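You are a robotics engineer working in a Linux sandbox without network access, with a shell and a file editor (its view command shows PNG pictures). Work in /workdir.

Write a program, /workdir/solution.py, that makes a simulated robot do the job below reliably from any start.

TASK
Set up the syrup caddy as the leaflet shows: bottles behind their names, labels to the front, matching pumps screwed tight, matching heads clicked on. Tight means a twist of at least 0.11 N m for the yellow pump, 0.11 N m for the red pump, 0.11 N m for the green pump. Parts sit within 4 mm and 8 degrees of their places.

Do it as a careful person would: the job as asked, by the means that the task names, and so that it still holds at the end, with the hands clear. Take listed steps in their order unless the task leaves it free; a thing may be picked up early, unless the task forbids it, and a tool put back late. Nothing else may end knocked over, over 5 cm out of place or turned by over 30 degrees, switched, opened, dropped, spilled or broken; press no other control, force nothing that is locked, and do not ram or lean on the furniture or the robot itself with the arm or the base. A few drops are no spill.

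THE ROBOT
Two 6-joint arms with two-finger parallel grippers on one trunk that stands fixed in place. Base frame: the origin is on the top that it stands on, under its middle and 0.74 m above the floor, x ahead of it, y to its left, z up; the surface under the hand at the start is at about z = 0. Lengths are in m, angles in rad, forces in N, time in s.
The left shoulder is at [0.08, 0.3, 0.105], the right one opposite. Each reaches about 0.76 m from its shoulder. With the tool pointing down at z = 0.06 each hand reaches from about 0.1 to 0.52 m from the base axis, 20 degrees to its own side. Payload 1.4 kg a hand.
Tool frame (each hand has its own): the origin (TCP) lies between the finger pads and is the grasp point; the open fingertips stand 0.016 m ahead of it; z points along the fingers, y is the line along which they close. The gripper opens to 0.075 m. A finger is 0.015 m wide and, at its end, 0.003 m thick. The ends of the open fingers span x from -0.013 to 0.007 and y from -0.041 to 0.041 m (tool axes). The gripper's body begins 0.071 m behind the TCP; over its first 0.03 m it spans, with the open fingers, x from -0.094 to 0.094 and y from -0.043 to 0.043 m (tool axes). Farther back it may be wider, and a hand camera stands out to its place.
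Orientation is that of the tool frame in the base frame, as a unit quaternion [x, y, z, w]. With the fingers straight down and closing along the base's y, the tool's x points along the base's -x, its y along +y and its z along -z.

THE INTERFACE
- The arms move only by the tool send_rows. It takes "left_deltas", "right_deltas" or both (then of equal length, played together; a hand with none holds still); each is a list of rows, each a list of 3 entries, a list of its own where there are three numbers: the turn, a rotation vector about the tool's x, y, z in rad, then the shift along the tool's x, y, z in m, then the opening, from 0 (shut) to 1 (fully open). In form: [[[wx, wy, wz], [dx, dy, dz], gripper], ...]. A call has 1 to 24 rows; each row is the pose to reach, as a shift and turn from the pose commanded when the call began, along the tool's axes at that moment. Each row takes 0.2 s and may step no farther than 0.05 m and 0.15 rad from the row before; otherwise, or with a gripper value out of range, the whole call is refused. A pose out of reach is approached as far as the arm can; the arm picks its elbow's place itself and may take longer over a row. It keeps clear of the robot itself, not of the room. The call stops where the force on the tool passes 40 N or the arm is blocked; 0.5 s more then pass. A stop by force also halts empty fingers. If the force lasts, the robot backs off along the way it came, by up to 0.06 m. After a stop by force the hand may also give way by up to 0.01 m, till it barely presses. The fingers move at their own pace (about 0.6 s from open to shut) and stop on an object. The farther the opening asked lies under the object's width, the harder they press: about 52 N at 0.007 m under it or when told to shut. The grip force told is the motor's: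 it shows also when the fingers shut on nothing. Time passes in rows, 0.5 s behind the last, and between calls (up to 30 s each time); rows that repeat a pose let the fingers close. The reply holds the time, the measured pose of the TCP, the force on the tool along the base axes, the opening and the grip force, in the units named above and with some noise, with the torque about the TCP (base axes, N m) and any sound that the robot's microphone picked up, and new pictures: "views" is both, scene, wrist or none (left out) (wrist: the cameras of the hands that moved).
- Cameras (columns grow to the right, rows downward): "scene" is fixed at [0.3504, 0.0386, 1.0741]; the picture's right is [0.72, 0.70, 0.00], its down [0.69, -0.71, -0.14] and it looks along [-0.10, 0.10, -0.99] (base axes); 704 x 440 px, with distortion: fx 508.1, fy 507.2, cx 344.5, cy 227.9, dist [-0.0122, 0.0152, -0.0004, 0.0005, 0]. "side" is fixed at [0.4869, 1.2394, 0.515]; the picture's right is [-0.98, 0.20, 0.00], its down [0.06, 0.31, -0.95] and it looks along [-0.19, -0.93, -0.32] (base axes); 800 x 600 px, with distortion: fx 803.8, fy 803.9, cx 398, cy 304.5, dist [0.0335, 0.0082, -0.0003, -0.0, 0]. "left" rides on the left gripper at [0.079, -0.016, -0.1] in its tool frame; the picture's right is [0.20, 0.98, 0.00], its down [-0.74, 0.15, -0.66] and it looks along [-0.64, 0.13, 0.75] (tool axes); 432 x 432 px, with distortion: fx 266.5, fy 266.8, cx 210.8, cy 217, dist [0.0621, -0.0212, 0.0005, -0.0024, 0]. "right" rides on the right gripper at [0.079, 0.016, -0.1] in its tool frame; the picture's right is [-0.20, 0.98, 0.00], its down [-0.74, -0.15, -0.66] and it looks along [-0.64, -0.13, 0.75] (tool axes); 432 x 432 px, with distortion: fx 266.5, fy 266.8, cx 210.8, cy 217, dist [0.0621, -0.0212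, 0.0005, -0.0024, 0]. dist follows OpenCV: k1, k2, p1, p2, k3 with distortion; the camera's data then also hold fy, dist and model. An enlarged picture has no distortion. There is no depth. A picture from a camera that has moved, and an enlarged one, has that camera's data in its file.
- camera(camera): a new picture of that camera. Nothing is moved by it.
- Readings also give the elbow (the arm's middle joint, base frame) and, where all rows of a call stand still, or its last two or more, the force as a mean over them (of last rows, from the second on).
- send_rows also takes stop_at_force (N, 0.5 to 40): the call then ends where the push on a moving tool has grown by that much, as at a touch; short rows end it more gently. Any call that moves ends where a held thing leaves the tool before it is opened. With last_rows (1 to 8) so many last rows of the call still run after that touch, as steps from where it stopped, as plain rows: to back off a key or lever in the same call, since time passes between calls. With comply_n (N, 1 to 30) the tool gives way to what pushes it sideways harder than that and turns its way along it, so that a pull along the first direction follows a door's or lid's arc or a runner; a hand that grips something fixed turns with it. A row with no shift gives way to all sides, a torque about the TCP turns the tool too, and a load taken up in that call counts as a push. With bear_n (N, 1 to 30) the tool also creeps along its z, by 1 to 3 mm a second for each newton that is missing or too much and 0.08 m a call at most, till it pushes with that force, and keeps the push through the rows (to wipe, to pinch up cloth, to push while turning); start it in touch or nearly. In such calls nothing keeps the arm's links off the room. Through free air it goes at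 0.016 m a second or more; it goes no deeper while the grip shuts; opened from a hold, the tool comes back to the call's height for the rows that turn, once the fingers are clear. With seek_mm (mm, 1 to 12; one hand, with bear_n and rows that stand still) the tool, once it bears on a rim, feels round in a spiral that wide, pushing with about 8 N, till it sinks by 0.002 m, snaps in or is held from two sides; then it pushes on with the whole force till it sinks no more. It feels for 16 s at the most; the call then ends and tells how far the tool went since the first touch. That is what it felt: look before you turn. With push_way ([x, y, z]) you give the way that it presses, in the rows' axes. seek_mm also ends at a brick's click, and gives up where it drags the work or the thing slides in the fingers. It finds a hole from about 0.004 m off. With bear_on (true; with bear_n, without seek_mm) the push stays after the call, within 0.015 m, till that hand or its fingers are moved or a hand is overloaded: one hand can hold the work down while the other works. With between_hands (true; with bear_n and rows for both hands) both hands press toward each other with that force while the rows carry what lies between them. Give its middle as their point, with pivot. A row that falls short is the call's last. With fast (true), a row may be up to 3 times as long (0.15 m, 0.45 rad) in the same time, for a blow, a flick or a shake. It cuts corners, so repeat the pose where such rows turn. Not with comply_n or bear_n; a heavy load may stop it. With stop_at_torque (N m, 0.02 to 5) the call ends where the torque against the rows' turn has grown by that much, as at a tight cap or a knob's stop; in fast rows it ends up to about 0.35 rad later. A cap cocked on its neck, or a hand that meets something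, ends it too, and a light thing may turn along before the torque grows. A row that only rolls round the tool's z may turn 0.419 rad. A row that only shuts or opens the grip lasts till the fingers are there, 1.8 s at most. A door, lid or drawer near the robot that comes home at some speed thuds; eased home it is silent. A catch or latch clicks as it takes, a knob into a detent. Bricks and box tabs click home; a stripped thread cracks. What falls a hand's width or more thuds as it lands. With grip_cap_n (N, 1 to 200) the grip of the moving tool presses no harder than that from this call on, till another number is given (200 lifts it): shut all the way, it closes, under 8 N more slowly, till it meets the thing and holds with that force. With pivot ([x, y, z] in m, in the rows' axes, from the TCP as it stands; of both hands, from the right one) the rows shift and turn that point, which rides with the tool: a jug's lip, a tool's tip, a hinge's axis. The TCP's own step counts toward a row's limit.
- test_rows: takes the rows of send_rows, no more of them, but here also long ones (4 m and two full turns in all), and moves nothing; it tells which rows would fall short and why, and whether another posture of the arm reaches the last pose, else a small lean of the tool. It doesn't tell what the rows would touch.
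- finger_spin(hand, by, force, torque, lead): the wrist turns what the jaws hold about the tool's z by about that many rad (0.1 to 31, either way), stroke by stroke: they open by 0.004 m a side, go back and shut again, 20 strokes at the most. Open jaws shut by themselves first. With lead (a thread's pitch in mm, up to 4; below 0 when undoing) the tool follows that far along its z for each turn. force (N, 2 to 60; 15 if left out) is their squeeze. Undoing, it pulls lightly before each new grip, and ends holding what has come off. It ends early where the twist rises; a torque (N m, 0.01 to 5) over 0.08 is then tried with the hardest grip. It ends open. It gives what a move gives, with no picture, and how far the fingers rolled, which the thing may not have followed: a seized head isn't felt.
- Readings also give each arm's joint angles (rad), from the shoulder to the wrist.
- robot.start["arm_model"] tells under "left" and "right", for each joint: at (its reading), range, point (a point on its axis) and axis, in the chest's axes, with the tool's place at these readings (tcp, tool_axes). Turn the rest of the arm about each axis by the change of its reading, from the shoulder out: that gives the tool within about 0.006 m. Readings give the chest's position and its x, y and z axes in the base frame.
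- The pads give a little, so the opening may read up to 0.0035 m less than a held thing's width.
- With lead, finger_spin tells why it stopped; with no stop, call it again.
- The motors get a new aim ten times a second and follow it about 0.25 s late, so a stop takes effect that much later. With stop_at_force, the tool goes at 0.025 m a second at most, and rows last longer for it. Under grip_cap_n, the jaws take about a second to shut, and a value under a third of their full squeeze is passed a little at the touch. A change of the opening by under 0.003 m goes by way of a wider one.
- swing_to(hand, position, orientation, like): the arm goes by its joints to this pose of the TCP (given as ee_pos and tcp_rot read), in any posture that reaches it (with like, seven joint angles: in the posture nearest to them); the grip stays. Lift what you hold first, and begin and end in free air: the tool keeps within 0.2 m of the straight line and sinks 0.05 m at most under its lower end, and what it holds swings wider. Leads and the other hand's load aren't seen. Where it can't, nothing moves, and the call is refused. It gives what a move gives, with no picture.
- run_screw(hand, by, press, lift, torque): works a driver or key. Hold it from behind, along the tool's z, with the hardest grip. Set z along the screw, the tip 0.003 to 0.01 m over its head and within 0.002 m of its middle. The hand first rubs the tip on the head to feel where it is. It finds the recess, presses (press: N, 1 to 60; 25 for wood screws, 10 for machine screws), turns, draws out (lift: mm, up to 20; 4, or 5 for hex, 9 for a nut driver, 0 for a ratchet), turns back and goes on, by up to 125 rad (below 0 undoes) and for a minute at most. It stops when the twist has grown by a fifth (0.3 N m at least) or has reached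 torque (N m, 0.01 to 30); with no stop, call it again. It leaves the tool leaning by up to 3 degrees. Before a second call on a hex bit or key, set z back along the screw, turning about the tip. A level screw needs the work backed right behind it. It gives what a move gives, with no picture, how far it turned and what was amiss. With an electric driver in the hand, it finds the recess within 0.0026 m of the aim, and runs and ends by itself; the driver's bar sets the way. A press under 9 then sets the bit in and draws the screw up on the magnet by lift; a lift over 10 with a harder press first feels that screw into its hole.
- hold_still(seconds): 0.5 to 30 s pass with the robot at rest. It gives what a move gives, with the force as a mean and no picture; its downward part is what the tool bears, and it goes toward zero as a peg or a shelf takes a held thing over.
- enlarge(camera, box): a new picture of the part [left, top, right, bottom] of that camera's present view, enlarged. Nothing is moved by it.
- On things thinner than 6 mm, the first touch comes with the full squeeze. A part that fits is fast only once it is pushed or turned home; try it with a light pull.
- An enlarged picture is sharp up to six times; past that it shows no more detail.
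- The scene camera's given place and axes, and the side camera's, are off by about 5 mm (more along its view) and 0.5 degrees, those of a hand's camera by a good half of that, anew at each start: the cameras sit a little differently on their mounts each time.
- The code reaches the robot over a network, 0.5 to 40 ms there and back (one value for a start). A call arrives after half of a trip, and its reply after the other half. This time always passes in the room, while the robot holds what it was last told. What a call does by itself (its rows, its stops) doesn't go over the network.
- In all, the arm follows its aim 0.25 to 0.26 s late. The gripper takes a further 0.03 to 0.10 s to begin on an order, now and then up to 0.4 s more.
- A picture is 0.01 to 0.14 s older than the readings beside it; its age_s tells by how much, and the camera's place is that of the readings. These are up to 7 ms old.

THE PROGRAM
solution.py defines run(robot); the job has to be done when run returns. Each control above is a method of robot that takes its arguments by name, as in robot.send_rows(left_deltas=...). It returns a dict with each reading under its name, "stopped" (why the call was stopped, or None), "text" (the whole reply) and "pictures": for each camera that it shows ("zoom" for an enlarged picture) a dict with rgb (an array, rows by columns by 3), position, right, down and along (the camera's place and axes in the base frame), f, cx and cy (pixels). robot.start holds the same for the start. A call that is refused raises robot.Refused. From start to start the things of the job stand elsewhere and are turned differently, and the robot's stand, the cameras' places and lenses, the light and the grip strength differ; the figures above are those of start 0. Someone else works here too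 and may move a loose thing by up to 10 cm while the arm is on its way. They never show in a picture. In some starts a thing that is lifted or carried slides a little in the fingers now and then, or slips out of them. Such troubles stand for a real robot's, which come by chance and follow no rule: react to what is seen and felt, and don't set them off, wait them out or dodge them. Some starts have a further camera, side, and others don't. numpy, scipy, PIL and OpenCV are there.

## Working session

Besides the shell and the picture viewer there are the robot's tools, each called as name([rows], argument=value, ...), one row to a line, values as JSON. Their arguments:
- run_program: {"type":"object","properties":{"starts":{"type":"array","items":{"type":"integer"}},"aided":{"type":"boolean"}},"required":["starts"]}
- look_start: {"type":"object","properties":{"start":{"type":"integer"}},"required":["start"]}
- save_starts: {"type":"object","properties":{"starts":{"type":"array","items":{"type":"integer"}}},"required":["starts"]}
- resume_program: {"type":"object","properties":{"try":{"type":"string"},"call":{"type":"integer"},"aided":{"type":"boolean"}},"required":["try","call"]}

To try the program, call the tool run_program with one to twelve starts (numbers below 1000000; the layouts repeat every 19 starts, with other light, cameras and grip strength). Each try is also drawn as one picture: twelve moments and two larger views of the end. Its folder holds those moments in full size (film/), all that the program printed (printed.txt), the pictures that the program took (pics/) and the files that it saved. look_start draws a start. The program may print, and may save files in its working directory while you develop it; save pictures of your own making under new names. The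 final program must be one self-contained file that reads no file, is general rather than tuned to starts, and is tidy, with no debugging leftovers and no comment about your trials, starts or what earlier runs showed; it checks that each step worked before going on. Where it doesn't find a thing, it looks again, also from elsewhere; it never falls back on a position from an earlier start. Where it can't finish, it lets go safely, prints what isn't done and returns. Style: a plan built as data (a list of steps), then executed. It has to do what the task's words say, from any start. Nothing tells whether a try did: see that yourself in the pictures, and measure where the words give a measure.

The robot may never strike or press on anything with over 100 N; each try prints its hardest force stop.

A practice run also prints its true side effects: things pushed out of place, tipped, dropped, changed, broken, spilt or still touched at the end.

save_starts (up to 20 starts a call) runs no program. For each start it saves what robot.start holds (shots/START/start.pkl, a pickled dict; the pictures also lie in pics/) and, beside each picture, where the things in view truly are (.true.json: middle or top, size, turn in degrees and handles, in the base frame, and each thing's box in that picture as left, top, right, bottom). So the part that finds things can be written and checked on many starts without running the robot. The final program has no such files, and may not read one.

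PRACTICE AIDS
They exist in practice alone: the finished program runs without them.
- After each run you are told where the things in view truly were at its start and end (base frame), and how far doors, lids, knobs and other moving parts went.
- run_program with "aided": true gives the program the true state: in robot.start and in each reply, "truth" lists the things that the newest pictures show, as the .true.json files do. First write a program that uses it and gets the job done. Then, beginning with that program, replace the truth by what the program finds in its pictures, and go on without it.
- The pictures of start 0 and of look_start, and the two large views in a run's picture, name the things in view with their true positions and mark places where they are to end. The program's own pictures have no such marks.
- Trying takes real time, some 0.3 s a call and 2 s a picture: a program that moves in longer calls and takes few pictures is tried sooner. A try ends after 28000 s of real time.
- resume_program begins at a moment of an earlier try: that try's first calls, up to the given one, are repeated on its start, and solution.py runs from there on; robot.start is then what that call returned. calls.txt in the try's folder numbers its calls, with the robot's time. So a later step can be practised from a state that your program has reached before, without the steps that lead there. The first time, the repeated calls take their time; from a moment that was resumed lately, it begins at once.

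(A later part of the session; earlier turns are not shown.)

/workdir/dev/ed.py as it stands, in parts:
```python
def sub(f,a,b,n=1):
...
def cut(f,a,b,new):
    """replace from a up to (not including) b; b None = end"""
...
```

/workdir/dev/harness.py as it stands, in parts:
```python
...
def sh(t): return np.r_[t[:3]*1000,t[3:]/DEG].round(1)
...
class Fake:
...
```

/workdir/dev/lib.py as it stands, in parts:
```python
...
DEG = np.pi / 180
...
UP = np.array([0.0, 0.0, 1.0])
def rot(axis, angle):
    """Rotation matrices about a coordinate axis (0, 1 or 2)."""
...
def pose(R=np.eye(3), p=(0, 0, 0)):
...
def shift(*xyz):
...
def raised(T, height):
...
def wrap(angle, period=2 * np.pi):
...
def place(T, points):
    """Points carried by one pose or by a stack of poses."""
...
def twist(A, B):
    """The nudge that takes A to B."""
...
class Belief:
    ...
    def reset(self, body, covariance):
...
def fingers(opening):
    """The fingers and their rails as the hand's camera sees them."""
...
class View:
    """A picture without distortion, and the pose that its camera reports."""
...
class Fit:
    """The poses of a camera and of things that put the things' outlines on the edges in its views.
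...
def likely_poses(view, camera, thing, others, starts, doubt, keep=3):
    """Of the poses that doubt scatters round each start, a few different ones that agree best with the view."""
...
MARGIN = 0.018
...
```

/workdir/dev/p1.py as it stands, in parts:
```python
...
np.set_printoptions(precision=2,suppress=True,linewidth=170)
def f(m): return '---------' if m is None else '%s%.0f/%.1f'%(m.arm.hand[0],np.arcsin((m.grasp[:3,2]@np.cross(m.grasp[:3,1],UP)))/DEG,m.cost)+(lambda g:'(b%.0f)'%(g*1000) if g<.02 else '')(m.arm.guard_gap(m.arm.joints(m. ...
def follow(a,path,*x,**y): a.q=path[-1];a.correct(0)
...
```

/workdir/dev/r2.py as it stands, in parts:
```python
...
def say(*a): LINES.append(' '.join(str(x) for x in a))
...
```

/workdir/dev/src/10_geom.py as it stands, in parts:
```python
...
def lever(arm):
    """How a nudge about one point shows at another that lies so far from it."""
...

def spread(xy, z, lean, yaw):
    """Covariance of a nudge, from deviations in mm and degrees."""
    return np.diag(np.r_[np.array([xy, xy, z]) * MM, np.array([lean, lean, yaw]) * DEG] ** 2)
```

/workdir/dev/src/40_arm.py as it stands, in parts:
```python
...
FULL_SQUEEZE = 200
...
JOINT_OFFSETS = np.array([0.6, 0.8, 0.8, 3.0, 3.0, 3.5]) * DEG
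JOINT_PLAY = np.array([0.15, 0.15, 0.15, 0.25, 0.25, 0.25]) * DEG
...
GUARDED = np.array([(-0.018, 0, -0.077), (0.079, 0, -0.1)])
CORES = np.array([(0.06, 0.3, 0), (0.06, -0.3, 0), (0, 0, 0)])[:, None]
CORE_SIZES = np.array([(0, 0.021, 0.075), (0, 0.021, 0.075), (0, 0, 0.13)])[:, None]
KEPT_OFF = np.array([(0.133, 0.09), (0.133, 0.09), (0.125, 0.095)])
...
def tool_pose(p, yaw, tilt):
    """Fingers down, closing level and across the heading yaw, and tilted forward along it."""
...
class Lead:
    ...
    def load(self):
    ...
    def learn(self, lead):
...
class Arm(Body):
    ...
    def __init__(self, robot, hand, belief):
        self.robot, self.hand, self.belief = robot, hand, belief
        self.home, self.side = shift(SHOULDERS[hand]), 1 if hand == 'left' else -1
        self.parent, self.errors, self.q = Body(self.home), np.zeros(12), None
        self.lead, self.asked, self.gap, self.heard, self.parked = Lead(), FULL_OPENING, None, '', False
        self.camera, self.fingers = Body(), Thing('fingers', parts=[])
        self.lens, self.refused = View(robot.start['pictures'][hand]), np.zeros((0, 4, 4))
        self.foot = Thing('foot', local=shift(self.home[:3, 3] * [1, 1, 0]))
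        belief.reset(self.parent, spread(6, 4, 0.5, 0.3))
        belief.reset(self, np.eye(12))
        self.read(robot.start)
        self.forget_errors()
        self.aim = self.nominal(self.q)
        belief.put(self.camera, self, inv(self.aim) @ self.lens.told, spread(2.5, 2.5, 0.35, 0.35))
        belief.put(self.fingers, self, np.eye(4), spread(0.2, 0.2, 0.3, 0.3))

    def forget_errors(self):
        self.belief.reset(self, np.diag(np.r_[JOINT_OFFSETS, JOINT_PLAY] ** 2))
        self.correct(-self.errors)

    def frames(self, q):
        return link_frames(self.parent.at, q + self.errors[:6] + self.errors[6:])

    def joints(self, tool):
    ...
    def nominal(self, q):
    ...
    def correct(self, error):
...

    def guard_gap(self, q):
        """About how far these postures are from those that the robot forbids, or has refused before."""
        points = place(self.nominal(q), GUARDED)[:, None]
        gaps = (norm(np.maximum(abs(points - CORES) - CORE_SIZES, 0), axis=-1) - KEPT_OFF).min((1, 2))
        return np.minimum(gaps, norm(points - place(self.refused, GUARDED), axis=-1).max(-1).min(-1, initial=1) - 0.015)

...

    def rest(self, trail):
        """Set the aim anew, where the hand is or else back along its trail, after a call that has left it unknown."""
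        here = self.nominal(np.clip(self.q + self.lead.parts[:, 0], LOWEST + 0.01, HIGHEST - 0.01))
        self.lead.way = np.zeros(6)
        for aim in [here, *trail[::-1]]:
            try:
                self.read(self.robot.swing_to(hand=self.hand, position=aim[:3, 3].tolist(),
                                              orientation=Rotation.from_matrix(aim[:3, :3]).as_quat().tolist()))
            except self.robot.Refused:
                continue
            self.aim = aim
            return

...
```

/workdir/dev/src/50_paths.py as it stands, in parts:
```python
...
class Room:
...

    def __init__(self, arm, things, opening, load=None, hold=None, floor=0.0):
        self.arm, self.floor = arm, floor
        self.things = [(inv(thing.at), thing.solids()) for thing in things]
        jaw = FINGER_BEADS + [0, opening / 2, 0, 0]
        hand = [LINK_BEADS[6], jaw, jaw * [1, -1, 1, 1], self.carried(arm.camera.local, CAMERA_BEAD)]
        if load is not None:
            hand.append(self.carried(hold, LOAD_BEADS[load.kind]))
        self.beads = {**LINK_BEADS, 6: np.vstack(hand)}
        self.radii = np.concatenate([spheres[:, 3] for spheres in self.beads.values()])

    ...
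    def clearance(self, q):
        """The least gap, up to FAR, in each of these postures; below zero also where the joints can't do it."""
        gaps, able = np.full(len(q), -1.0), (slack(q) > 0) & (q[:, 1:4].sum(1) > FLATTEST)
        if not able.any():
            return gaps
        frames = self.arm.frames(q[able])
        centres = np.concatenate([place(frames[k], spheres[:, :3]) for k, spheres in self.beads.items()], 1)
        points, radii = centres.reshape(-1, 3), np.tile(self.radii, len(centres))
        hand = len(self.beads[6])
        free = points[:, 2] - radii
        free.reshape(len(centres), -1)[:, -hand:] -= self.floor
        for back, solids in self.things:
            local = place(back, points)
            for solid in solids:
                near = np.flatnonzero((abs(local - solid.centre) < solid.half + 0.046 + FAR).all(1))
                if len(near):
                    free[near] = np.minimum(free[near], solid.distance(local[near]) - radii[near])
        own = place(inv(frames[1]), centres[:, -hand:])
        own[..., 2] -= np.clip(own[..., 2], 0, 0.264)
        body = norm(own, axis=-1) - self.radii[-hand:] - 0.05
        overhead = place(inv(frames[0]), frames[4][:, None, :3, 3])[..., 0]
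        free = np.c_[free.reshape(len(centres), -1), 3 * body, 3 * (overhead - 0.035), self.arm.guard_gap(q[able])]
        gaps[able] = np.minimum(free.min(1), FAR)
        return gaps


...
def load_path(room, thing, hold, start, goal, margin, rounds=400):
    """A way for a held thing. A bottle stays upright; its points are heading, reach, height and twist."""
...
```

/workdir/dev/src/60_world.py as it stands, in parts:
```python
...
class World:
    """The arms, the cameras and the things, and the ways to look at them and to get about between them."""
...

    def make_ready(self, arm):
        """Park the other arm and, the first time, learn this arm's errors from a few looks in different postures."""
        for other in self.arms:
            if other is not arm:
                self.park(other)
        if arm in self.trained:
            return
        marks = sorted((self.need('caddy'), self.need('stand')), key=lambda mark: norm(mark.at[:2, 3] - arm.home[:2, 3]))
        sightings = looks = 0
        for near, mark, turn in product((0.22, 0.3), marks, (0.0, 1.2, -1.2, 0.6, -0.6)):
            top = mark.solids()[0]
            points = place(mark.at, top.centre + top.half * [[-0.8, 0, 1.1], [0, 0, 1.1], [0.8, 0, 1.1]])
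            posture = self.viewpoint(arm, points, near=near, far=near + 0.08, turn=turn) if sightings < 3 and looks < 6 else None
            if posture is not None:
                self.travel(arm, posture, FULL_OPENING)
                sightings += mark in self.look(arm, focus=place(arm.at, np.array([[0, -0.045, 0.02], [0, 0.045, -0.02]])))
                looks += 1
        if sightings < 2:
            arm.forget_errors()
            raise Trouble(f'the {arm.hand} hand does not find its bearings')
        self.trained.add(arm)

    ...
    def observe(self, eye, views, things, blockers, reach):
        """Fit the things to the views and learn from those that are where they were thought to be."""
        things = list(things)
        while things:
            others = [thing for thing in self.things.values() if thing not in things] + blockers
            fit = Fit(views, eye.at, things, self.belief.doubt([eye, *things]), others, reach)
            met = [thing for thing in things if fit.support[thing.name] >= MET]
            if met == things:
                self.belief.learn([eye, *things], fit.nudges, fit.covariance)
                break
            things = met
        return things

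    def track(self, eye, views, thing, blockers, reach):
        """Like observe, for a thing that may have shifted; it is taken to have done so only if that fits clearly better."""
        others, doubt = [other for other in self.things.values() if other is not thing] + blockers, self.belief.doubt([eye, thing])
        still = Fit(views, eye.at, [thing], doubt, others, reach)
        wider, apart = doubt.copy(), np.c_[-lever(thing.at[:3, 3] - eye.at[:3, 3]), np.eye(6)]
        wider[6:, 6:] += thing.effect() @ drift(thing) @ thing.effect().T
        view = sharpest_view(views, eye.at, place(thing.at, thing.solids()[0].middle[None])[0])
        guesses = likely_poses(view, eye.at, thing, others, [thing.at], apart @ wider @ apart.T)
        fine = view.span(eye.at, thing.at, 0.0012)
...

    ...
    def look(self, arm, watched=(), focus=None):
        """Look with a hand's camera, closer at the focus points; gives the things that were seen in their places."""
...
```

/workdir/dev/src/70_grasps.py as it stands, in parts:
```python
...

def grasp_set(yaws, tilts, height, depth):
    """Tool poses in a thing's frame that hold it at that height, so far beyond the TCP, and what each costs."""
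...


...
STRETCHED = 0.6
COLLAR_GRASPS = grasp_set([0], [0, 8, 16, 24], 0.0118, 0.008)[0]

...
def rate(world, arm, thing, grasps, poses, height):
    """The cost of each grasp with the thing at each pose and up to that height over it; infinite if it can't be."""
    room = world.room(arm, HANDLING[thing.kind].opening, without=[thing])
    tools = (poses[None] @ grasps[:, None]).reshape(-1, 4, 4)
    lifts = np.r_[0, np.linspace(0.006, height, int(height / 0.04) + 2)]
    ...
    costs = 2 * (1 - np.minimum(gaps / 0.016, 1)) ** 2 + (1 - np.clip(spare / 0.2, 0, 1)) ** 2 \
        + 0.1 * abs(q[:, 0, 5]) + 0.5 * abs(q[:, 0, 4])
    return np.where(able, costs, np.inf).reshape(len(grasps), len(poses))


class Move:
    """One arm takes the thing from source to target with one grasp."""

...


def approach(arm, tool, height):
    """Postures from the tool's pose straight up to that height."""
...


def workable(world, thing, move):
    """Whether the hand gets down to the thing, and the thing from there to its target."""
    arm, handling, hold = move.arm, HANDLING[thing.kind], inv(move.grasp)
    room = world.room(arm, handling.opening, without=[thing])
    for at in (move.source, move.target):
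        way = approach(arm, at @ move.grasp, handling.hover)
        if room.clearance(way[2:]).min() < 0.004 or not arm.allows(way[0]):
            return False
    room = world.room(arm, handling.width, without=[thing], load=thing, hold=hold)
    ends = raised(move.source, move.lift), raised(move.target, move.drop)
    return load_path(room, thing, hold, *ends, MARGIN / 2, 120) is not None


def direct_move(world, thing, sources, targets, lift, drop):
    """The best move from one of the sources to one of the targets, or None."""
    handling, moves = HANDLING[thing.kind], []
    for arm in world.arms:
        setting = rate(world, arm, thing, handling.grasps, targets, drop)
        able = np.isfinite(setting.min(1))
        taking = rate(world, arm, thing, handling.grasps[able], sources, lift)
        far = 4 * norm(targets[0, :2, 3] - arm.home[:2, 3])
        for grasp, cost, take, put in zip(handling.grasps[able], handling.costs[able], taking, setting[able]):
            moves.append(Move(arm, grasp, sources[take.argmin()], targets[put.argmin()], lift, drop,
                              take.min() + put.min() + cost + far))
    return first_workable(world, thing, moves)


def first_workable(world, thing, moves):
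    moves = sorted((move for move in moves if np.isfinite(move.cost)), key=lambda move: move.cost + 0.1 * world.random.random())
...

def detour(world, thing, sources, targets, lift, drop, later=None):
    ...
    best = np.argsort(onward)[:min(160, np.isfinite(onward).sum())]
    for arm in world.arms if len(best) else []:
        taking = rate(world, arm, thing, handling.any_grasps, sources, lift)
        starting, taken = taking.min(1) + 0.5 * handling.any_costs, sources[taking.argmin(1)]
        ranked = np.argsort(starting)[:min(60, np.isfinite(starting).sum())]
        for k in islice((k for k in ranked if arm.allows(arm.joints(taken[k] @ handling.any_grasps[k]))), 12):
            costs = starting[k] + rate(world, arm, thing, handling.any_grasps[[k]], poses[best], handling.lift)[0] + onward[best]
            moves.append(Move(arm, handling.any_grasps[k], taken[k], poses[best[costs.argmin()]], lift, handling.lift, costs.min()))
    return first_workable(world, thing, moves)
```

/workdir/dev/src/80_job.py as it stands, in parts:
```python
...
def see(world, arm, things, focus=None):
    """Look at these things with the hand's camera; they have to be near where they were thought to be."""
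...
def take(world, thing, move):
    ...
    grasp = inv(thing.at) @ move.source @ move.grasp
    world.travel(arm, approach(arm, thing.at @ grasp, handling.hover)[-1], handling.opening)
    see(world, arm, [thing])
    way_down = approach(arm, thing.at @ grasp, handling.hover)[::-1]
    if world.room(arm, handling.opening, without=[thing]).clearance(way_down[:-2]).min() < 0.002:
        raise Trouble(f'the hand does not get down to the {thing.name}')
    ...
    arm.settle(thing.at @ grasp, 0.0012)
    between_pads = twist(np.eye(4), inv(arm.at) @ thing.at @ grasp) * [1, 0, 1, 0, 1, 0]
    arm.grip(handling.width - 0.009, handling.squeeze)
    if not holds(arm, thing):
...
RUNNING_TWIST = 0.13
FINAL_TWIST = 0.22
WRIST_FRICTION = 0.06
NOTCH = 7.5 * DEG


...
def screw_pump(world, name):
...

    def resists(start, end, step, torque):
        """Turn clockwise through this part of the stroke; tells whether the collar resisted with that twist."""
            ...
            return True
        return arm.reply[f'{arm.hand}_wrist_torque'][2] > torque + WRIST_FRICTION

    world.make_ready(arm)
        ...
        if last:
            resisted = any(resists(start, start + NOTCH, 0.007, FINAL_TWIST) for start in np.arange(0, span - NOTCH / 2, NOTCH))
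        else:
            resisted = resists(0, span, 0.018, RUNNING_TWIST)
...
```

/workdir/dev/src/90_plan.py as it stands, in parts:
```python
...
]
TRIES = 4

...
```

```bash
cd /workdir/dev; cat > e.py <<'E'
from ed import *
cut('40_arm.py','    def guard_gap(','    def rest(','''    def guard_gap(self, q, leeway=0.0):
        """About how far these postures are from those that the robot forbids, or has refused before."""
        points = place(self.nominal(q), GUARDED)[:, None]
        gaps = (norm(np.maximum(abs(points - CORES) - CORE_SIZES, 0), axis=-1) - KEPT_OFF).min((1, 2)) + leeway
        return np.minimum(gaps, norm(points - place(self.refused, GUARDED), axis=-1).max(-1).min(-1, initial=1) - 0.008)

    def allows(self, tool):
        """Whether the robot would let the hand take this pose, and one a little worse."""
        around = self.joints(pose(p=rot(2, np.arange(8) * np.pi / 4) @ [0.003, 0, 0]) @ tool)
        gaps = np.nan_to_num(self.guard_gap(around), nan=1.0)
        rows = {f'{self.hand}_deltas': self.rows(self.nominal(np.nan_to_num(around[[gaps.argmin()]])))}
        return gaps.min() > 0.05 or 'no clear posture' not in self.robot.test_rows(**rows)['text']

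''')
sub('50_paths.py',"self.arm.guard_gap(q[able])]","self.arm.guard_gap(q[able], self.leeway)]")
sub('50_paths.py',"""floor is a height that the hand stays above.\"\"\"""","""floor is a height that the hand stays above.

    leeway lets the hand come nearer to the robot's own body, where the robot is then asked whether it allows that.
    \"\"\"""")
sub('50_paths.py',"floor=0.0):\n        self.arm, self.floor = arm, floor","floor=0.0, leeway=0.0):\n        self.arm, self.floor, self.leeway = arm, floor, leeway")
cut('70_grasps.py','def grasp_set','COLLAR_GRASPS =','''def grasp_set(yaws, tilts, height, depth, aside=0.0):
    """Tool poses in a thing's frame that hold it at that height, so far beyond the TCP, and what each costs.

    With aside, the hand stands off the thing's middle, and the closing fingers slide the thing there.
    """
    yaws, tilts = (np.ravel(grid) * DEG for grid in np.meshgrid(yaws, tilts))
    return tool_pose(height * UP, yaws, tilts) @ shift(0, aside, -depth), 0.6 * abs(tilts) + 0.8 * abs(wrap(yaws, np.pi / 2))


class Handling:
    """How a kind of thing is held: its grasps, further sets to get it out of a corner, and the heights that go with them."""

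    def __init__(self, usual, cramped, width, opening, squeeze, hover, lift, drop):
        (self.grasps, self.costs), self.sets = usual, [usual, *cramped]
        self.width, self.opening, self.squeeze = width, opening, squeeze
        self.hover, self.lift, self.drop = hover, lift, drop

    def opening_for(self, grasp):
        return self.opening + 1.3 * abs(inv(grasp)[1, 3])


HANDLING = {
    'bottle': Handling(grasp_set(range(0, 360, 90), range(-20, 41, 10), 0.078, 0.0),
                       [grasp_set(range(0, 360, 90), range(-35, 61, 5), 0.078, 0.006)],
                       width=0.05, opening=0.068, squeeze=FULL_SQUEEZE, hover=0.075, lift=0.015, drop=0.04),
    'pump': Handling(grasp_set([0], range(10, 51, 5), 0.0135, 0.008), [grasp_set([0], [0, 55], 0.0135, 0.008)],
                     width=0.0346, opening=0.052, squeeze=20, hover=0.04, lift=0.104, drop=0.112),
    'head': Handling(grasp_set([55, 66, 78, 90, 102, 114, 125, -108, -90, -72], [-35, -25, -15, -7, 0, 8, 14, 20, 30, 40], 0.0125, 0.008),
                     [grasp_set(np.r_[42:139:6, -132:-47:6], range(-38, 49, 3), 0.0125, 0.0135, aside)
                      for aside in (0, -0.007, 0.007, -0.014, 0.014)],
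                     width=0.024, opening=0.044, squeeze=12, hover=0.04, lift=0.015, drop=0.018),
}
STRETCHED = 0.6
LEEWAY = 0.02
''')
sub('70_grasps.py',"    room = world.room(arm, HANDLING[thing.kind].opening, without=[thing])\n    tools","    room = world.room(arm, HANDLING[thing.kind].opening_for(grasps[0]), without=[thing], leeway=LEEWAY)\n    tools")
sub('70_grasps.py',"+ 0.5 * abs(q[:, 0, 4])","+ 0.5 * abs(q[:, 0, 4]) + 40 * np.maximum(0.025 - arm.guard_gap(q[:, 0]), 0)")
cut('70_grasps.py','class Move','def approach','''Move = namedtuple('Move', 'arm grasp opening source target lift drop cost')


''')
cut('70_grasps.py','def workable','def first_workable','''def workable(world, thing, move):
    """Whether the hand gets down to the thing, and the thing from there to its target."""
    arm, handling, hold = move.arm, HANDLING[thing.kind], inv(move.grasp)
    for at, opening in ((move.source, move.opening), (move.target, handling.opening)):
        way = approach(arm, at @ move.grasp, handling.hover)
        if world.room(arm, opening, without=[thing], leeway=LEEWAY).clearance(way[2:]).min() < 0.004 or not arm.allows(at @ move.grasp):
            return False
    room = world.room(arm, handling.width, without=[thing], load=thing, hold=hold)
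    ends = raised(move.source, move.lift), raised(move.target, move.drop)
    return load_path(room, thing, hold, *ends, MARGIN / 2, 120) is not None


def direct_move(world, thing, sources, targets, lift, drop):
    """The best move from one of the sources to one of the targets, or None."""
    handling, moves = HANDLING[thing.kind], []
    for arm in world.arms:
        setting = rate(world, arm, thing, handling.grasps, targets, drop)
        taking = rate(world, arm, thing, handling.grasps, sources, lift)
        far = 4 * norm(targets[0, :2, 3] - arm.home[:2, 3])
        for grasp, cost, take, put in zip(handling.grasps, handling.costs, taking, setting):
            moves.append(Move(arm, grasp, handling.opening, sources[take.argmin()], targets[put.argmin()], lift, drop,
                              take.min() + put.min() + cost + far))
    return first_workable(world, thing, moves)


''')
cut('70_grasps.py','    for arm in world.arms if len(best) else []:',None,'''    for arm in world.arms if len(best) else []:
        takes = []
        for rank, (grasps, costs) in enumerate(handling.sets):
            taking = rate(world, arm, thing, grasps, sources, lift)
            takes += zip(taking.min(1) + 0.5 * costs + 0.7 * min(rank, 2), grasps, sources[taking.argmin(1)])
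        takes = sorted((take for take in takes if np.isfinite(take[0])), key=lambda take: take[0] + 0.2 * world.random.random())
        for cost, grasp, source in islice((take for take in takes[:60] if arm.allows(take[2] @ take[1])), 10):
            centred = grasp @ shift(0, inv(grasp)[1, 3], 0)
            costs = cost + rate(world, arm, thing, centred[None], poses[best], handling.lift)[0] + onward[best]
            moves.append(Move(arm, centred, handling.opening_for(grasp), source @ grasp @ inv(centred), poses[best[costs.argmin()]],
                              lift, handling.lift, costs.min()))
    return first_workable(world, thing, moves)
''')
sub('80_job.py',"handling.hover)[-1], handling.opening)\n    see(world, arm, [thing])","handling.hover)[-1], move.opening)\n    see(world, arm, [thing])")
sub('80_job.py',"    if world.room(arm, handling.opening, without=[thing]).clearance(way_down[:-2]).min() < 0.002:","    if world.room(arm, move.opening, without=[thing], leeway=LEEWAY).clearance(way_down[:-2]).min() < 0.001:")
sub('80_job.py',"    between_pads = twist(np.eye(4), inv(arm.at) @ thing.at @ grasp) * [1, 0, 1, 0, 1, 0]\n","    between_pads = twist(np.eye(4), inv(arm.at) @ thing.at @ grasp) * [1, 0, 1, 0, 1, 0]\n")
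# tightening
sub('80_job.py',"""            resisted = any(resists(start, start + NOTCH, 0.007, FINAL_TWIST) for start in np.arange(0, span - NOTCH / 2, NOTCH))
""","""            done, notch, resisted = 0.0, FINE_NOTCH, False
            while done + notch < span and not resisted:
                resisted, done = resists(done, done + notch, 0.007, FINAL_TWIST), done + notch
                notch = NOTCH if felt() < SEAL_TWIST else FINE_NOTCH
""")
sub('80_job.py',"        return arm.reply[f'{arm.hand}_wrist_torque'][2] > torque + WRIST_FRICTION\n","        return felt() > torque + WRIST_FRICTION\n")
sub('80_job.py',"    def resists(start","    def felt():\n        return arm.reply[f'{arm.hand}_wrist_torque'][2]\n\n    def resists(start")
sub('80_job.py',"NOTCH = 7.5 * DEG\n","NOTCH, FINE_NOTCH = 7.5 * DEG, 2 * DEG\n")
sub('80_job.py',"FINAL_TWIST = 0.22\n","SEAL_TWIST = 0.12\nFINAL_TWIST = 0.24\n")
sub('90_plan.py',"TRIES = 4","TRIES = 5")
sub('p1.py',"m.arm.guard_gap(m.arm.joints(m.source@m.grasp)[None])[0])","m.arm.guard_gap(m.arm.joints(m.source@m.grasp)[None])[0])+('o%.0f'%(m.opening*1e3) if .045<m.opening<.067 and m.opening!=.052 else '')")
E
python3 e.py; python3 build.py log.py harness.py r2.py; python3 p1.py 6 16 15 13 8; cat replay.py | head -40; python3 - <<'E'
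import sys;sys.path.insert(0,'/workdir/dev')
from log import *
import cv2
L=load('024_start53');ims=[]
for i in (679,682,765):
    p=list(L[i][2]['pictures'].values())[0]['rgb'];ims.append(cv2.resize(p,(432,432))[:,:,::-1])
cv2.imwrite('/workdir/dev/m.png',np.hstack(ims));print([ (i,L[i][2].get('right_opening')) for i in range(676,688)])
E
```

```text
 6  [y r37/5.5(b-3)] | | l0/210 l0/210 l0/210 | l20/2.0 l14/1.8 l20/1.4 5s
16  [y l-26/3.8] | | l0/210 l0/210 l0/210 | l14/2.1 l40/3.2(b0) l14/2.2 7s
15  [g r28/4.4(b16)] | [r r30/1.8] l0/1.5 | l0/210 l0/210 l0/210 | l40/3.1(b6) l14/3.4(b-7) l14/1.8 9s
13  [r l-11/5.4(b-6)o62] | | l0/210 l0/210 l0/210 | l30/3.6(b18) l14/1.8 l40/2.8 8s
 8  [y l-7/4.0(b3)] [r r43/3.9] [g r-7/4.0(b-2)] | | l0/210 l0/210 l0/210 | l14/1.9 l14/1.7 l14/1.7 14s
"""replay RUN look-numbers...: runs the run's own solution.py against its log and draws the looks"""
import sys,pickle,glob,cv2,numpy as np,os
from log import load
from mont import mont
class End(BaseException): pass
class Replay:
    class Refused(Exception): pass
    def __init__(s,L,stop): s.L,s.i,s.start,s.stop=L,0,L[0][2],stop
    def __getattr__(s,n):
        def f(**k):
            s.i+=1
            if s.i>min(s.stop,len(s.L)-1): raise End
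            if s.L[s.i][0]!=n: print('DIVERGED at',s.i,n,s.L[s.i][0]);raise End
            return s.L[s.i][2]
        return f
def draw(G,fit,view,k=2):
    im=cv2.resize(view.rgb[:,:,::-1],None,fx=k,fy=k,interpolation=cv2.INTER_CUBIC)
    im=(255*(im/255.)**0.7).astype(np.uint8)
    for fit,b in [(f,b) for f in fit for b in f.batches]:
        if b['view'] is not view: continue
        u=view.pixels(fit.camera,b['points']);ok=(b['like']>0.35)&(abs(b['miss'])<3*b['noise'])
        for p,o in zip(u,ok): cv2.circle(im,tuple(((p+.5)*k-.5).round().astype(int)),2,(255,255,0) if o else (255,0,255),-1)
    return im
def replay(run,wanted,hook=None,src=None,stop=None):
    L=load(run);G={'__name__':'x'};exec(compile(open(src or glob.glob(f'/workdir/runs/{run}*/solution.py')[0]).read(),'sol','exec'),G)
    G['Log'].save=lambda s:None;R=Replay(L,stop or max(wanted)+1);ims=[];fits=[]
    F=G['Fit'];init=F.__init__
    def init2(s,views,*a,**k): init(s,views,*a,**k);s.views=views;fits.append(s)
    F.__init__=init2;obs=G['World'].look
    def obs2(W,arm,*a,**k):
        fits.clear();r=obs(W,arm,*a,**k)
        if R.i in wanted:
            shown=[fits[0]]+[max([f for f in fits if list(f.support)==[t.name]],key=lambda f:f.merit+.07*(f.reach==.05)) for t in (a[0] if a else [])]
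            for v in fits[0].views[-1 if os.environ.get('Z') else 0:]:
                im=draw(G,shown,v);cv2.putText(im,str(R.i),(8,40),0,1.2,(0,255,255),2);ims.append(im)
            if hook: hook(G,W,R,shown,arm.camera,fits[0].views)
        return r
    G['World'].look=obs2;cwd=os.getcwd();os.makedirs('/tmp/rp',exist_ok=True);os.chdir('/tmp/rp')
    try: G['run'](R)
    except End: pass
[(676, None), (677, 0.0439), (678, 0.0439), (679, None), (680, None), (681, 0.0439), (682, None), (683, None), (684, 0.0439), (685, 0.0439), (686, 0.0439), (687, 0.0437)]
```

View /workdir/dev/m.png

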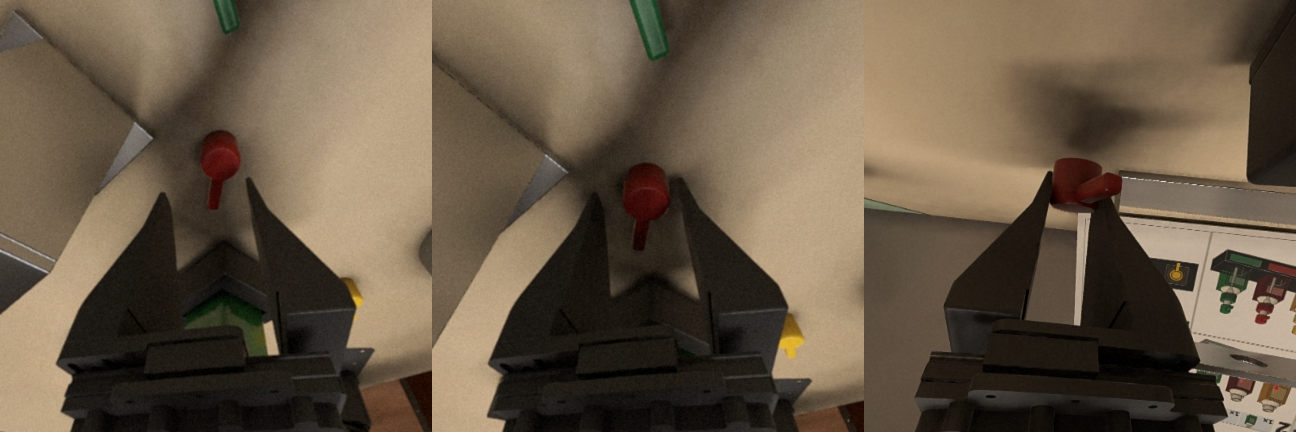

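```bash
cd /workdir/dev; python3 - <<'E'
import pickle,numpy as np
L=pickle.load(open('/workdir/runs/024_start53/log.pkl','rb'))
for i in range(684,690):
    n,k,r=L[i];print(i,n,[(a,len(b),round(b[-1][2]*75,1)) if a.endswith('deltas') else (a,b) for a,b in k.items() if a!='tag'],r.get('t'),r.get('right_opening'),r.get('right_finger_force'),r.get('right_ee_pos'),r.get('right_force'))
E
cd ../runs; grep -n " f[0-5]\?[0-9] |" 024_*/say.txt | cut -c1-110 | awk -F: '{c[$1]++; if(c[$1]<=4) print}' ; for d in 024_*; do echo -n "$d $(grep -c ' f[0-5]\?[0-9] |' $d/say.txt)/$(grep -c '#' $d/say.txt)  "; done
```

```text
684 send_rows [('right_deltas', 5, 44.0)] 960.1 0.0439 0.0 [0.2048, -0.0804, 0.0157] [0.5, -0.2, 6.9]
685 send_rows [('right_deltas', 5, 44.0)] 961.7 0.0439 0.1 [0.2052, -0.0806, 0.0155] [-0.5, 0.0, 10.2]
686 send_rows [('right_deltas', 5, 44.0)] 963.2 0.0439 0.1 [0.2047, -0.0802, 0.0152] [-1.2, -0.9, 11.8]
687 send_rows [('right_deltas', 5, 44.0)] 964.7 0.0437 0.0 [0.205, -0.0802, 0.015] [-2.1, -0.6, 14.2]
688 send_rows [('right_deltas', 1, 15.0), ('grip_cap_n', 10)] 970.2 0.0391 6.5 [0.2064, -0.0798, 0.0148] [-0.2, -0.7, 14.9]
689 send_rows [('right_deltas', 1, 57.1), ('grip_cap_n', 200)] 971.2 0.0571 0.2 [0.2118, -0.0782, 0.0154] [1.1, -0.3, 13.7]
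024_start13/say.txt:22: #38 [1.4 2.3 -3.9] gh97 f56 | rh[0.98 0.98 0.98] d[-1 -1.2 0.3 0.1 0.1 0.2] e[-2.8 -1.
024_start13/say.txt:106: #396 [0 -1.1 0.2] c78 s90 gb48 rb33 rp100 yh86 f59 | gp[0.93 0.93 0.93 0.93] d[-0 -0.
024_start13/say.txt:112: #427 [-0.5 -0.5 -0.2] c96 s73 f48 | yh[0.95 0.94 0.94 0.94] d[-0.8 -0.1 -1.1 -0.1 0.1
024_start53/say.txt:22: #58 [-8.5 3.5 -3.3] s68 gb0 rb4 gp63 rp97 yp87 f53 | 
024_start53/say.txt:23: #61 [1.2 -1.6 -0.6] c38 s17 gb64 rb36 yb11 gp6 rp8 yp28 f42 | 
024_start53/say.txt:24: #64 [2.2 1.9 1.4] s32 gb55 rb51 gp9 rp16 yp17 f53 | 
024_start53/say.txt:25: #67 [-3.9 -9.4 0.5] c93 s59 gb55 rb14 yb54 gp44 rp50 yp68 f51 | 
024_start54/say.txt:41: #144 [-0 -0.3 -0.5] c64 f57 | yh[0.87 0.85] d[1.5 -1 0.1 -0 0.1 -1.7] e[-12.9 2.6 0.3 
024_start57/say.txt:59: #227 [0 0 0] f51 | yb[0.86 0.87 0.87 0.87] d[0.5 -0 -0.3 0.1 -0.1 0.1] e[-8.8 5.9 1 1.
024_start58/say.txt:41: #91 [0.7 -1.1 -0.8] c85 rb83 yb93 gh100 rh100 yh96 f51 | 
024_start13 3/86  024_start52 0/89  024_start53 14/116  024_start54 1/85  024_start55 0/89  024_start57 1/96  024_start58 1/86  024_start63 0/88  
```

```bash
cd /workdir/dev; sed -n '36,44p' ../runs/024_start54/say.txt | cut -c1-140; sed -n '56,61p' ../runs/024_start57/say.txt | cut -c1-140; sed -n '17,29p' ../runs/024_start53/say.txt | cut -c1-120; tail -5 replay.py; python3 replay.py 024_start53 58 61 64 >/dev/null; python3 mont.py m.png 1 1500 m.png
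```

```text
 search yellow head 0.75 None [168 214 0]
STEP get the red head within reach 109
TROUBLE no hand can take the red head
 search leaflet 0.94 None [460 -8 -0]
STEP get the yellow head within reach 115
 #144 [-0 -0.3 -0.5] c64 f57 | yh[0.87 0.85] d[1.5 -1 0.1 -0 0.1 -1.7] e[-12.9 2.6 0.3 1.3]
 #147 [0.3 -0.2 -0 ] c58 f66 | yh[0.88 0.89] d[0 -0.1 0.1 -0 0 0.1] e[-12.9 2.5 0.5 1.3]
 #153 [-0.2 0.1 -0 ] c65 f75 | yh[0.75 0.78 0.78 0.81] d[-1.8 -0 -1 -0 0.2 -0 ] e[-13.7 1.5 1.6 -15.7]
 #156 [-0.4 0.6 -0.2] c47 f72 | yh[0.44 0.83 0.86 0.84] d[1.4 -0.1 0.3 -0.1 2.8 1.3] e[-13.8 6.4 4 -16.8]
 #213 [-1.2 -0.8 -0.3] c85 f97 | yb[0.67 0.80 0.81 0.81] d[0.6 1.2 -0 -0.2 -0.5 2.3] e[-6.8 4.2 -0.3 3.9]
 #217 [0.7 0.4 0 ] c97 f62 | yb[0.86 0.87 0.86 0.85] d[0.3 -0.7 -0 0.2 -0.1 -0.5] e[-6.5 3.5 -0.4 3.4]
 #220 [-0.1 0 0.2] c22 f78 | yb[0.83 0.89 0.89 0.89] d[0.1 -0.1 -0 -0 0 -0.1] e[-6.4 3.4 -0.4 3.4]
 #227 [0 0 0] f51 | yb[0.86 0.87 0.87 0.87] d[0.5 -0 -0.3 0.1 -0.1 0.1] e[-8.8 5.9 1 1.1]
 #231 [0.2 -0.2 0.3] rb50 rh97 f95 | yb[0.81 0.82 0.82 0.82] d[0.1 0 -0.1 -0 0 0 ] e[-6.7 2.8 0.6 0.7] c[0.94 0.95 0.95 0.94] d[0.5 -1.2 -0.
 #235 [0.3 0.2 0.1] rb100 rh97 f95 | yb[0.84 0.83 0.83 0.84] d[0 -0 -0.1 -0 0 0 ] e[-7 2.2 0.4 1.1] c[0.90 0.99 0.99 0.99] d[-0.8 -1.1 -0 -0
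 #17 [1.7 6.3 11.1] c84 s70 gb79 rb88 yb62 gp89 rp95 f95 | 
 #20 [-0.2 2.1 -1.2] c94 s78 gb72 rb50 yb87 f87 | 
 #23 [-0.9 0 -1.3] c97 s65 gb76 rb49 gp85 rp96 yp91 rh100 f96 | 
STEP get the yellow head within reach 24
STEP get the red head within reach 27
 #58 [-8.5 3.5 -3.3] s68 gb0 rb4 gp63 rp97 yp87 f53 | 
 #61 [1.2 -1.6 -0.6] c38 s17 gb64 rb36 yb11 gp6 rp8 yp28 f42 | 
 #64 [2.2 1.9 1.4] s32 gb55 rb51 gp9 rp16 yp17 f53 | 
 #67 [-3.9 -9.4 0.5] c93 s59 gb55 rb14 yb54 gp44 rp50 yp68 f51 | 
 #70 [0.3 0 -0.2] c91 s72 gb4 rb57 yb17 gp98 rp92 yp87 f49 | 
 #101 [-1.4 -1 -5.1] s88 yh93 f91 | rh[0.94 0.96 0.96] d[0.8 -2.1 0 -0.1 -0.1 -0.3] e[3.5 0.8 0.3 -0.5]
 #104 [-1.2 0.5 -0.8] f79 | rh[0.95 0.95 0.95] d[0.1 -0.2 0 0 -0.1 0.1] e[3.5 0.6 0.3 -0.3]
 #111 [0.5 -0 -0.1] yh100 f65 | rh[0.96 0.99 0.99 0.99] d[0.3 -0.2 1 -0.1 0.1 0.2] e[2.5 -0.1 1.7 0.3]
    for n,t in tr.items():
        if n in W.things and n!='leaflet' and any(n in f.support for f in fits): print('    ',n,G['sh'](G['twist'](t.at,W.things[n].at)))
if __name__=='__main__':
    ims=replay(sys.argv[1],[int(a) for a in sys.argv[2:]],show)
    if ims: mont(ims,'/workdir/dev/m.png',min(len(ims),4 if len(ims)>6 else 3 if len(ims)>4 else 2),400 if len(ims)>6 else 520 if len(ims)>4 else 600)
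```

View /workdir/dev/m.png

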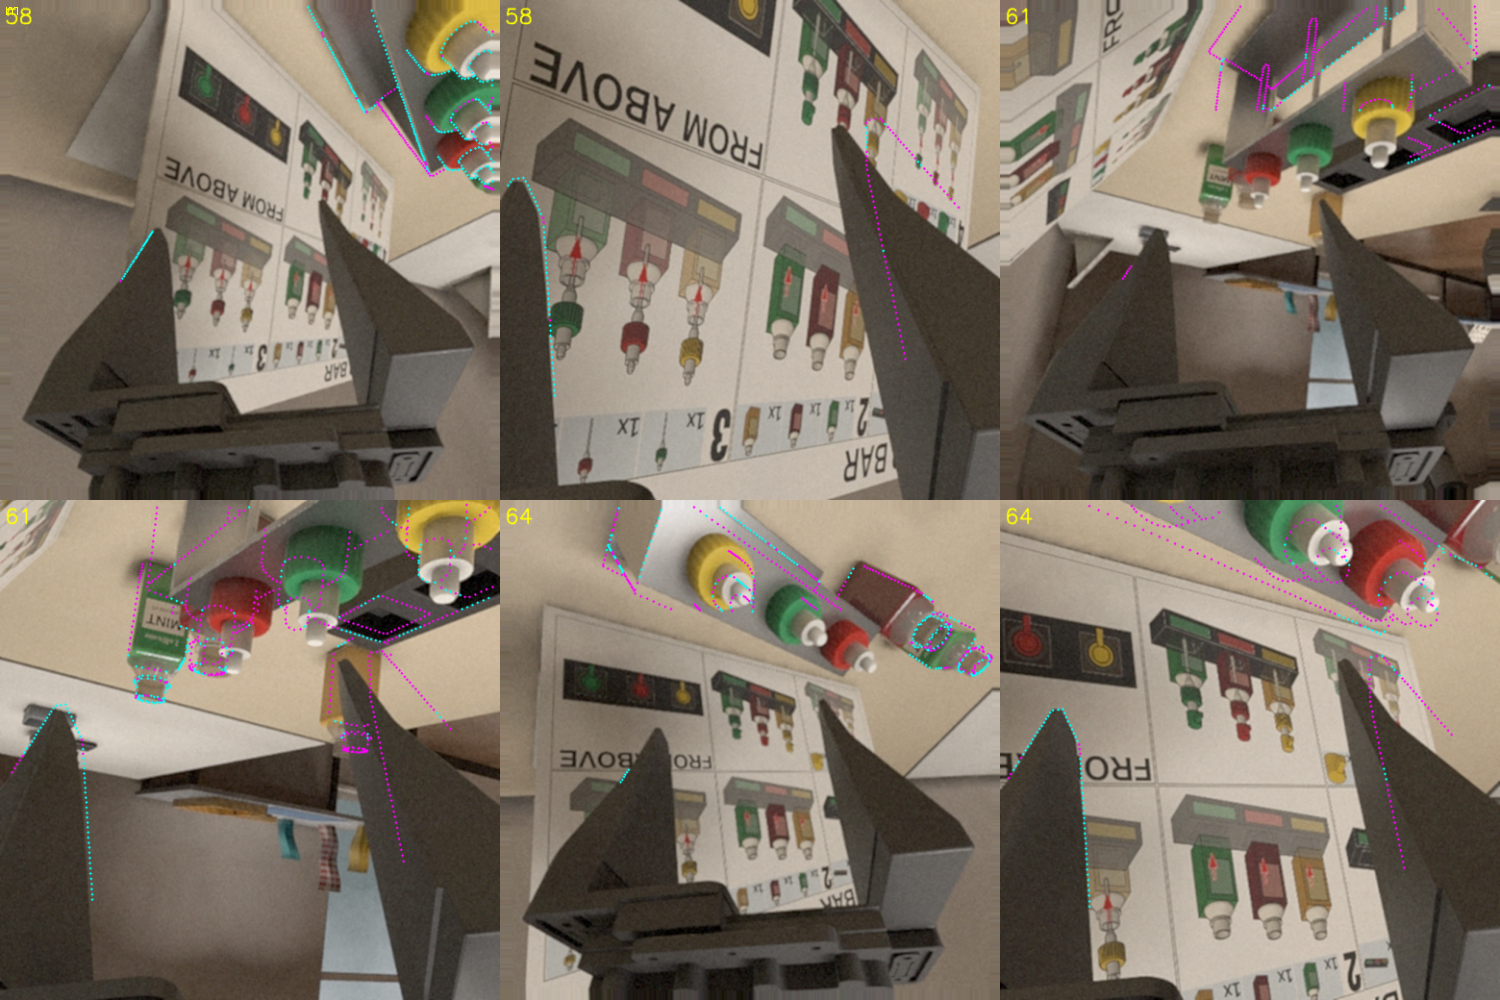

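```bash
cd /workdir/dev; cat > e.py <<'E'
from ed import *
cut('40_arm.py',"        self.forget_errors()\n        self.aim","    def frames(",'''        self.aim = self.nominal(self.q)
        self.mount = inv(self.aim) @ self.lens.told
        self.forget_errors()

    def forget_errors(self):
        self.belief.reset(self, np.diag(np.r_[JOINT_OFFSETS, JOINT_PLAY] ** 2))
        self.correct(-self.errors)
        self.belief.put(self.camera, self, self.mount, spread(2.5, 2.5, 0.35, 0.35))
        self.belief.put(self.fingers, self, np.eye(4), spread(0.2, 0.2, 0.3, 0.3))

''')
sub('60_world.py',"""    def make_ready(self, arm):
""",'''    def find_fingers(self, arm):
        """Learn how the camera sits on its hand from where it shows the fingers; tells whether it showed both."""
        view, eye, doubt = self.view(arm.hand), arm.camera.at, self.belief.doubt([arm.camera, arm.fingers])
        guesses = likely_poses(view, eye, arm.fingers, [], [arm.fingers.at], 2 * doubt_between(doubt, eye, arm.fingers.at), 5)
        fit = max((Fit([view], eye, [arm.fingers], doubt, [], 0.015, guess) for guess in guesses), key=lambda fit: fit.merit)
        say('   fingers', round(fit.merit, 2), fit.support)
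        if fit.support[arm.fingers.name] > 0.7:
            self.belief.learn([arm.camera, arm.fingers], fit.nudges, 4 * fit.covariance + 0.0 * doubt)
        return fit.support[arm.fingers.name] > 0.7

    def make_ready(self, arm):
''')
sub('60_world.py',"4 * fit.covariance + 0.0 * doubt","fit.covariance")
sub('60_world.py',"        sightings = looks = 0\n","        sightings = looks = steady = 0\n")
sub('60_world.py',"""                sightings += mark in self.look(arm, focus=place(arm.at, np.array([[0, -0.045, 0.02], [0, 0.045, -0.02]])))
""","""                steady = steady or self.find_fingers(arm)
                sightings += steady and mark in self.look(arm, focus=place(arm.at, np.array([[0, -0.045, 0.02], [0, 0.045, -0.02]])))
""")
sub('60_world.py',"""        wider, apart = doubt.copy(), np.c_[-lever(thing.at[:3, 3] - eye.at[:3, 3]), np.eye(6)]
""","        wider = doubt.copy()\n")
sub('60_world.py',"apart @ wider @ apart.T)","doubt_between(wider, eye.at, thing.at))")
sub('10_geom.py',"def spread(",'''def doubt_between(doubt, A, B):
    """The covariance of pose B as seen from pose A, from the joint covariance of the two."""
    apart = np.c_[-lever(B[:3, 3] - A[:3, 3]), np.eye(6)]
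    return apart @ doubt @ apart.T


def spread(''')
E
python3 e.py; python3 build.py log.py harness.py r2.py; cat > f5.py <<'E'
from p1 import *
import glob
from log import load
lib.say=lambda *a:S.append(a[1:])
def test(start,pic,hand,q=None):
    W=World(Fake(start));a=W.arms[hand=='right'];W.view=lambda n:View(pic);c=inv(a.camera.at)@a.fingers.at;ok=W.find_fingers(a);return ok,sh(twist(c,inv(a.camera.at)@a.fingers.at))
S=[];bad=0
for k in range(0,50):
    try: st=pickle.load(open(f'shots/{k}/start.pkl','rb'))
    except: continue
    for h in('left','right'):
        r=test(st,st['pictures'][h],h)
        if S[-1][1]['fingers']<.85: print(k,h,S[-1],r)
print(len(S))
L=load('024_start53')
for i in(57,60,63,66,69): print(test(L[0][2],L[i][2]['pictures']['right'],'right'),S[-1])
E
python3 f5.py 2>&1 | sed 's/np.float64//g' | cut -c1-150 | tail -30
```

```text
2 left ((0.8), {'fingers': (0.8157894736842105)}) (np.True_, array([ 0.3,  0.8, -4.8, -0. ,  0. ,  0. ]))
2 right ((0.77), {'fingers': (0.7631578947368421)}) (np.True_, array([ 1.1, -0.8, -3.7,  0. ,  0. ,  0. ]))
8 left ((0.83), {'fingers': (0.8378378378378378)}) (np.True_, array([ 1.1, -0.1, -1.5,  0. ,  0. , -0. ]))
11 right ((0.85), {'fingers': (0.8378378378378378)}) (np.True_, array([-0.8, -1.4, -3.2,  0.1, -0.1,  0.2]))
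21 left ((0.81), {'fingers': (0.8194444444444444)}) (np.True_, array([-2. ,  0.9,  0.5, -0. , -0.1, -0. ]))
21 right ((0.79), {'fingers': (0.7692307692307693)}) (np.True_, array([-0.3, -3.6, -7.4,  0.1, -0.1,  0.1]))
22 left ((0.89), {'fingers': (0.8333333333333334)}) (np.True_, array([ 2.2,  3.4,  0.6, -0.1,  0. , -0.1]))
24 right ((0.84), {'fingers': (0.8333333333333334)}) (np.True_, array([-0.8,  0.7, -4.2, -0. , -0. ,  0.2]))
27 left ((0.83), {'fingers': (0.8333333333333334)}) (np.True_, array([1.2, 0.9, 0.6, 0. , 0.1, 0.1]))
32 left ((0.79), {'fingers': (0.7567567567567568)}) (np.True_, array([-0.8,  1. , -1.3, -0.1, -0. ,  0.1]))
33 left ((0.85), {'fingers': (0.8333333333333334)}) (np.True_, array([-2.7, -0.5,  0.7,  0. , -0.1, -0.1]))
78
(np.True_, array([-4. ,  2.9,  6.7, -0.1, -0.1,  0.1])) ((0.96), {'fingers': (0.971830985915493)})
(np.True_, array([-4. ,  2.7,  6.9, -0. , -0.1,  0.1])) ((0.86), {'fingers': (0.8732394366197183)})
(np.True_, array([-4. ,  2.7,  7. , -0.1, -0.1,  0. ])) ((0.95), {'fingers': (0.9710144927536232)})
(np.True_, array([-4. ,  2.9,  6.8, -0.1, -0.1,  0.1])) ((0.94), {'fingers': (0.9577464788732394)})
(np.True_, array([-4.1,  2.8,  6.9, -0.1, -0.1,  0.1])) ((0.92), {'fingers': (0.9436619718309859)})
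```

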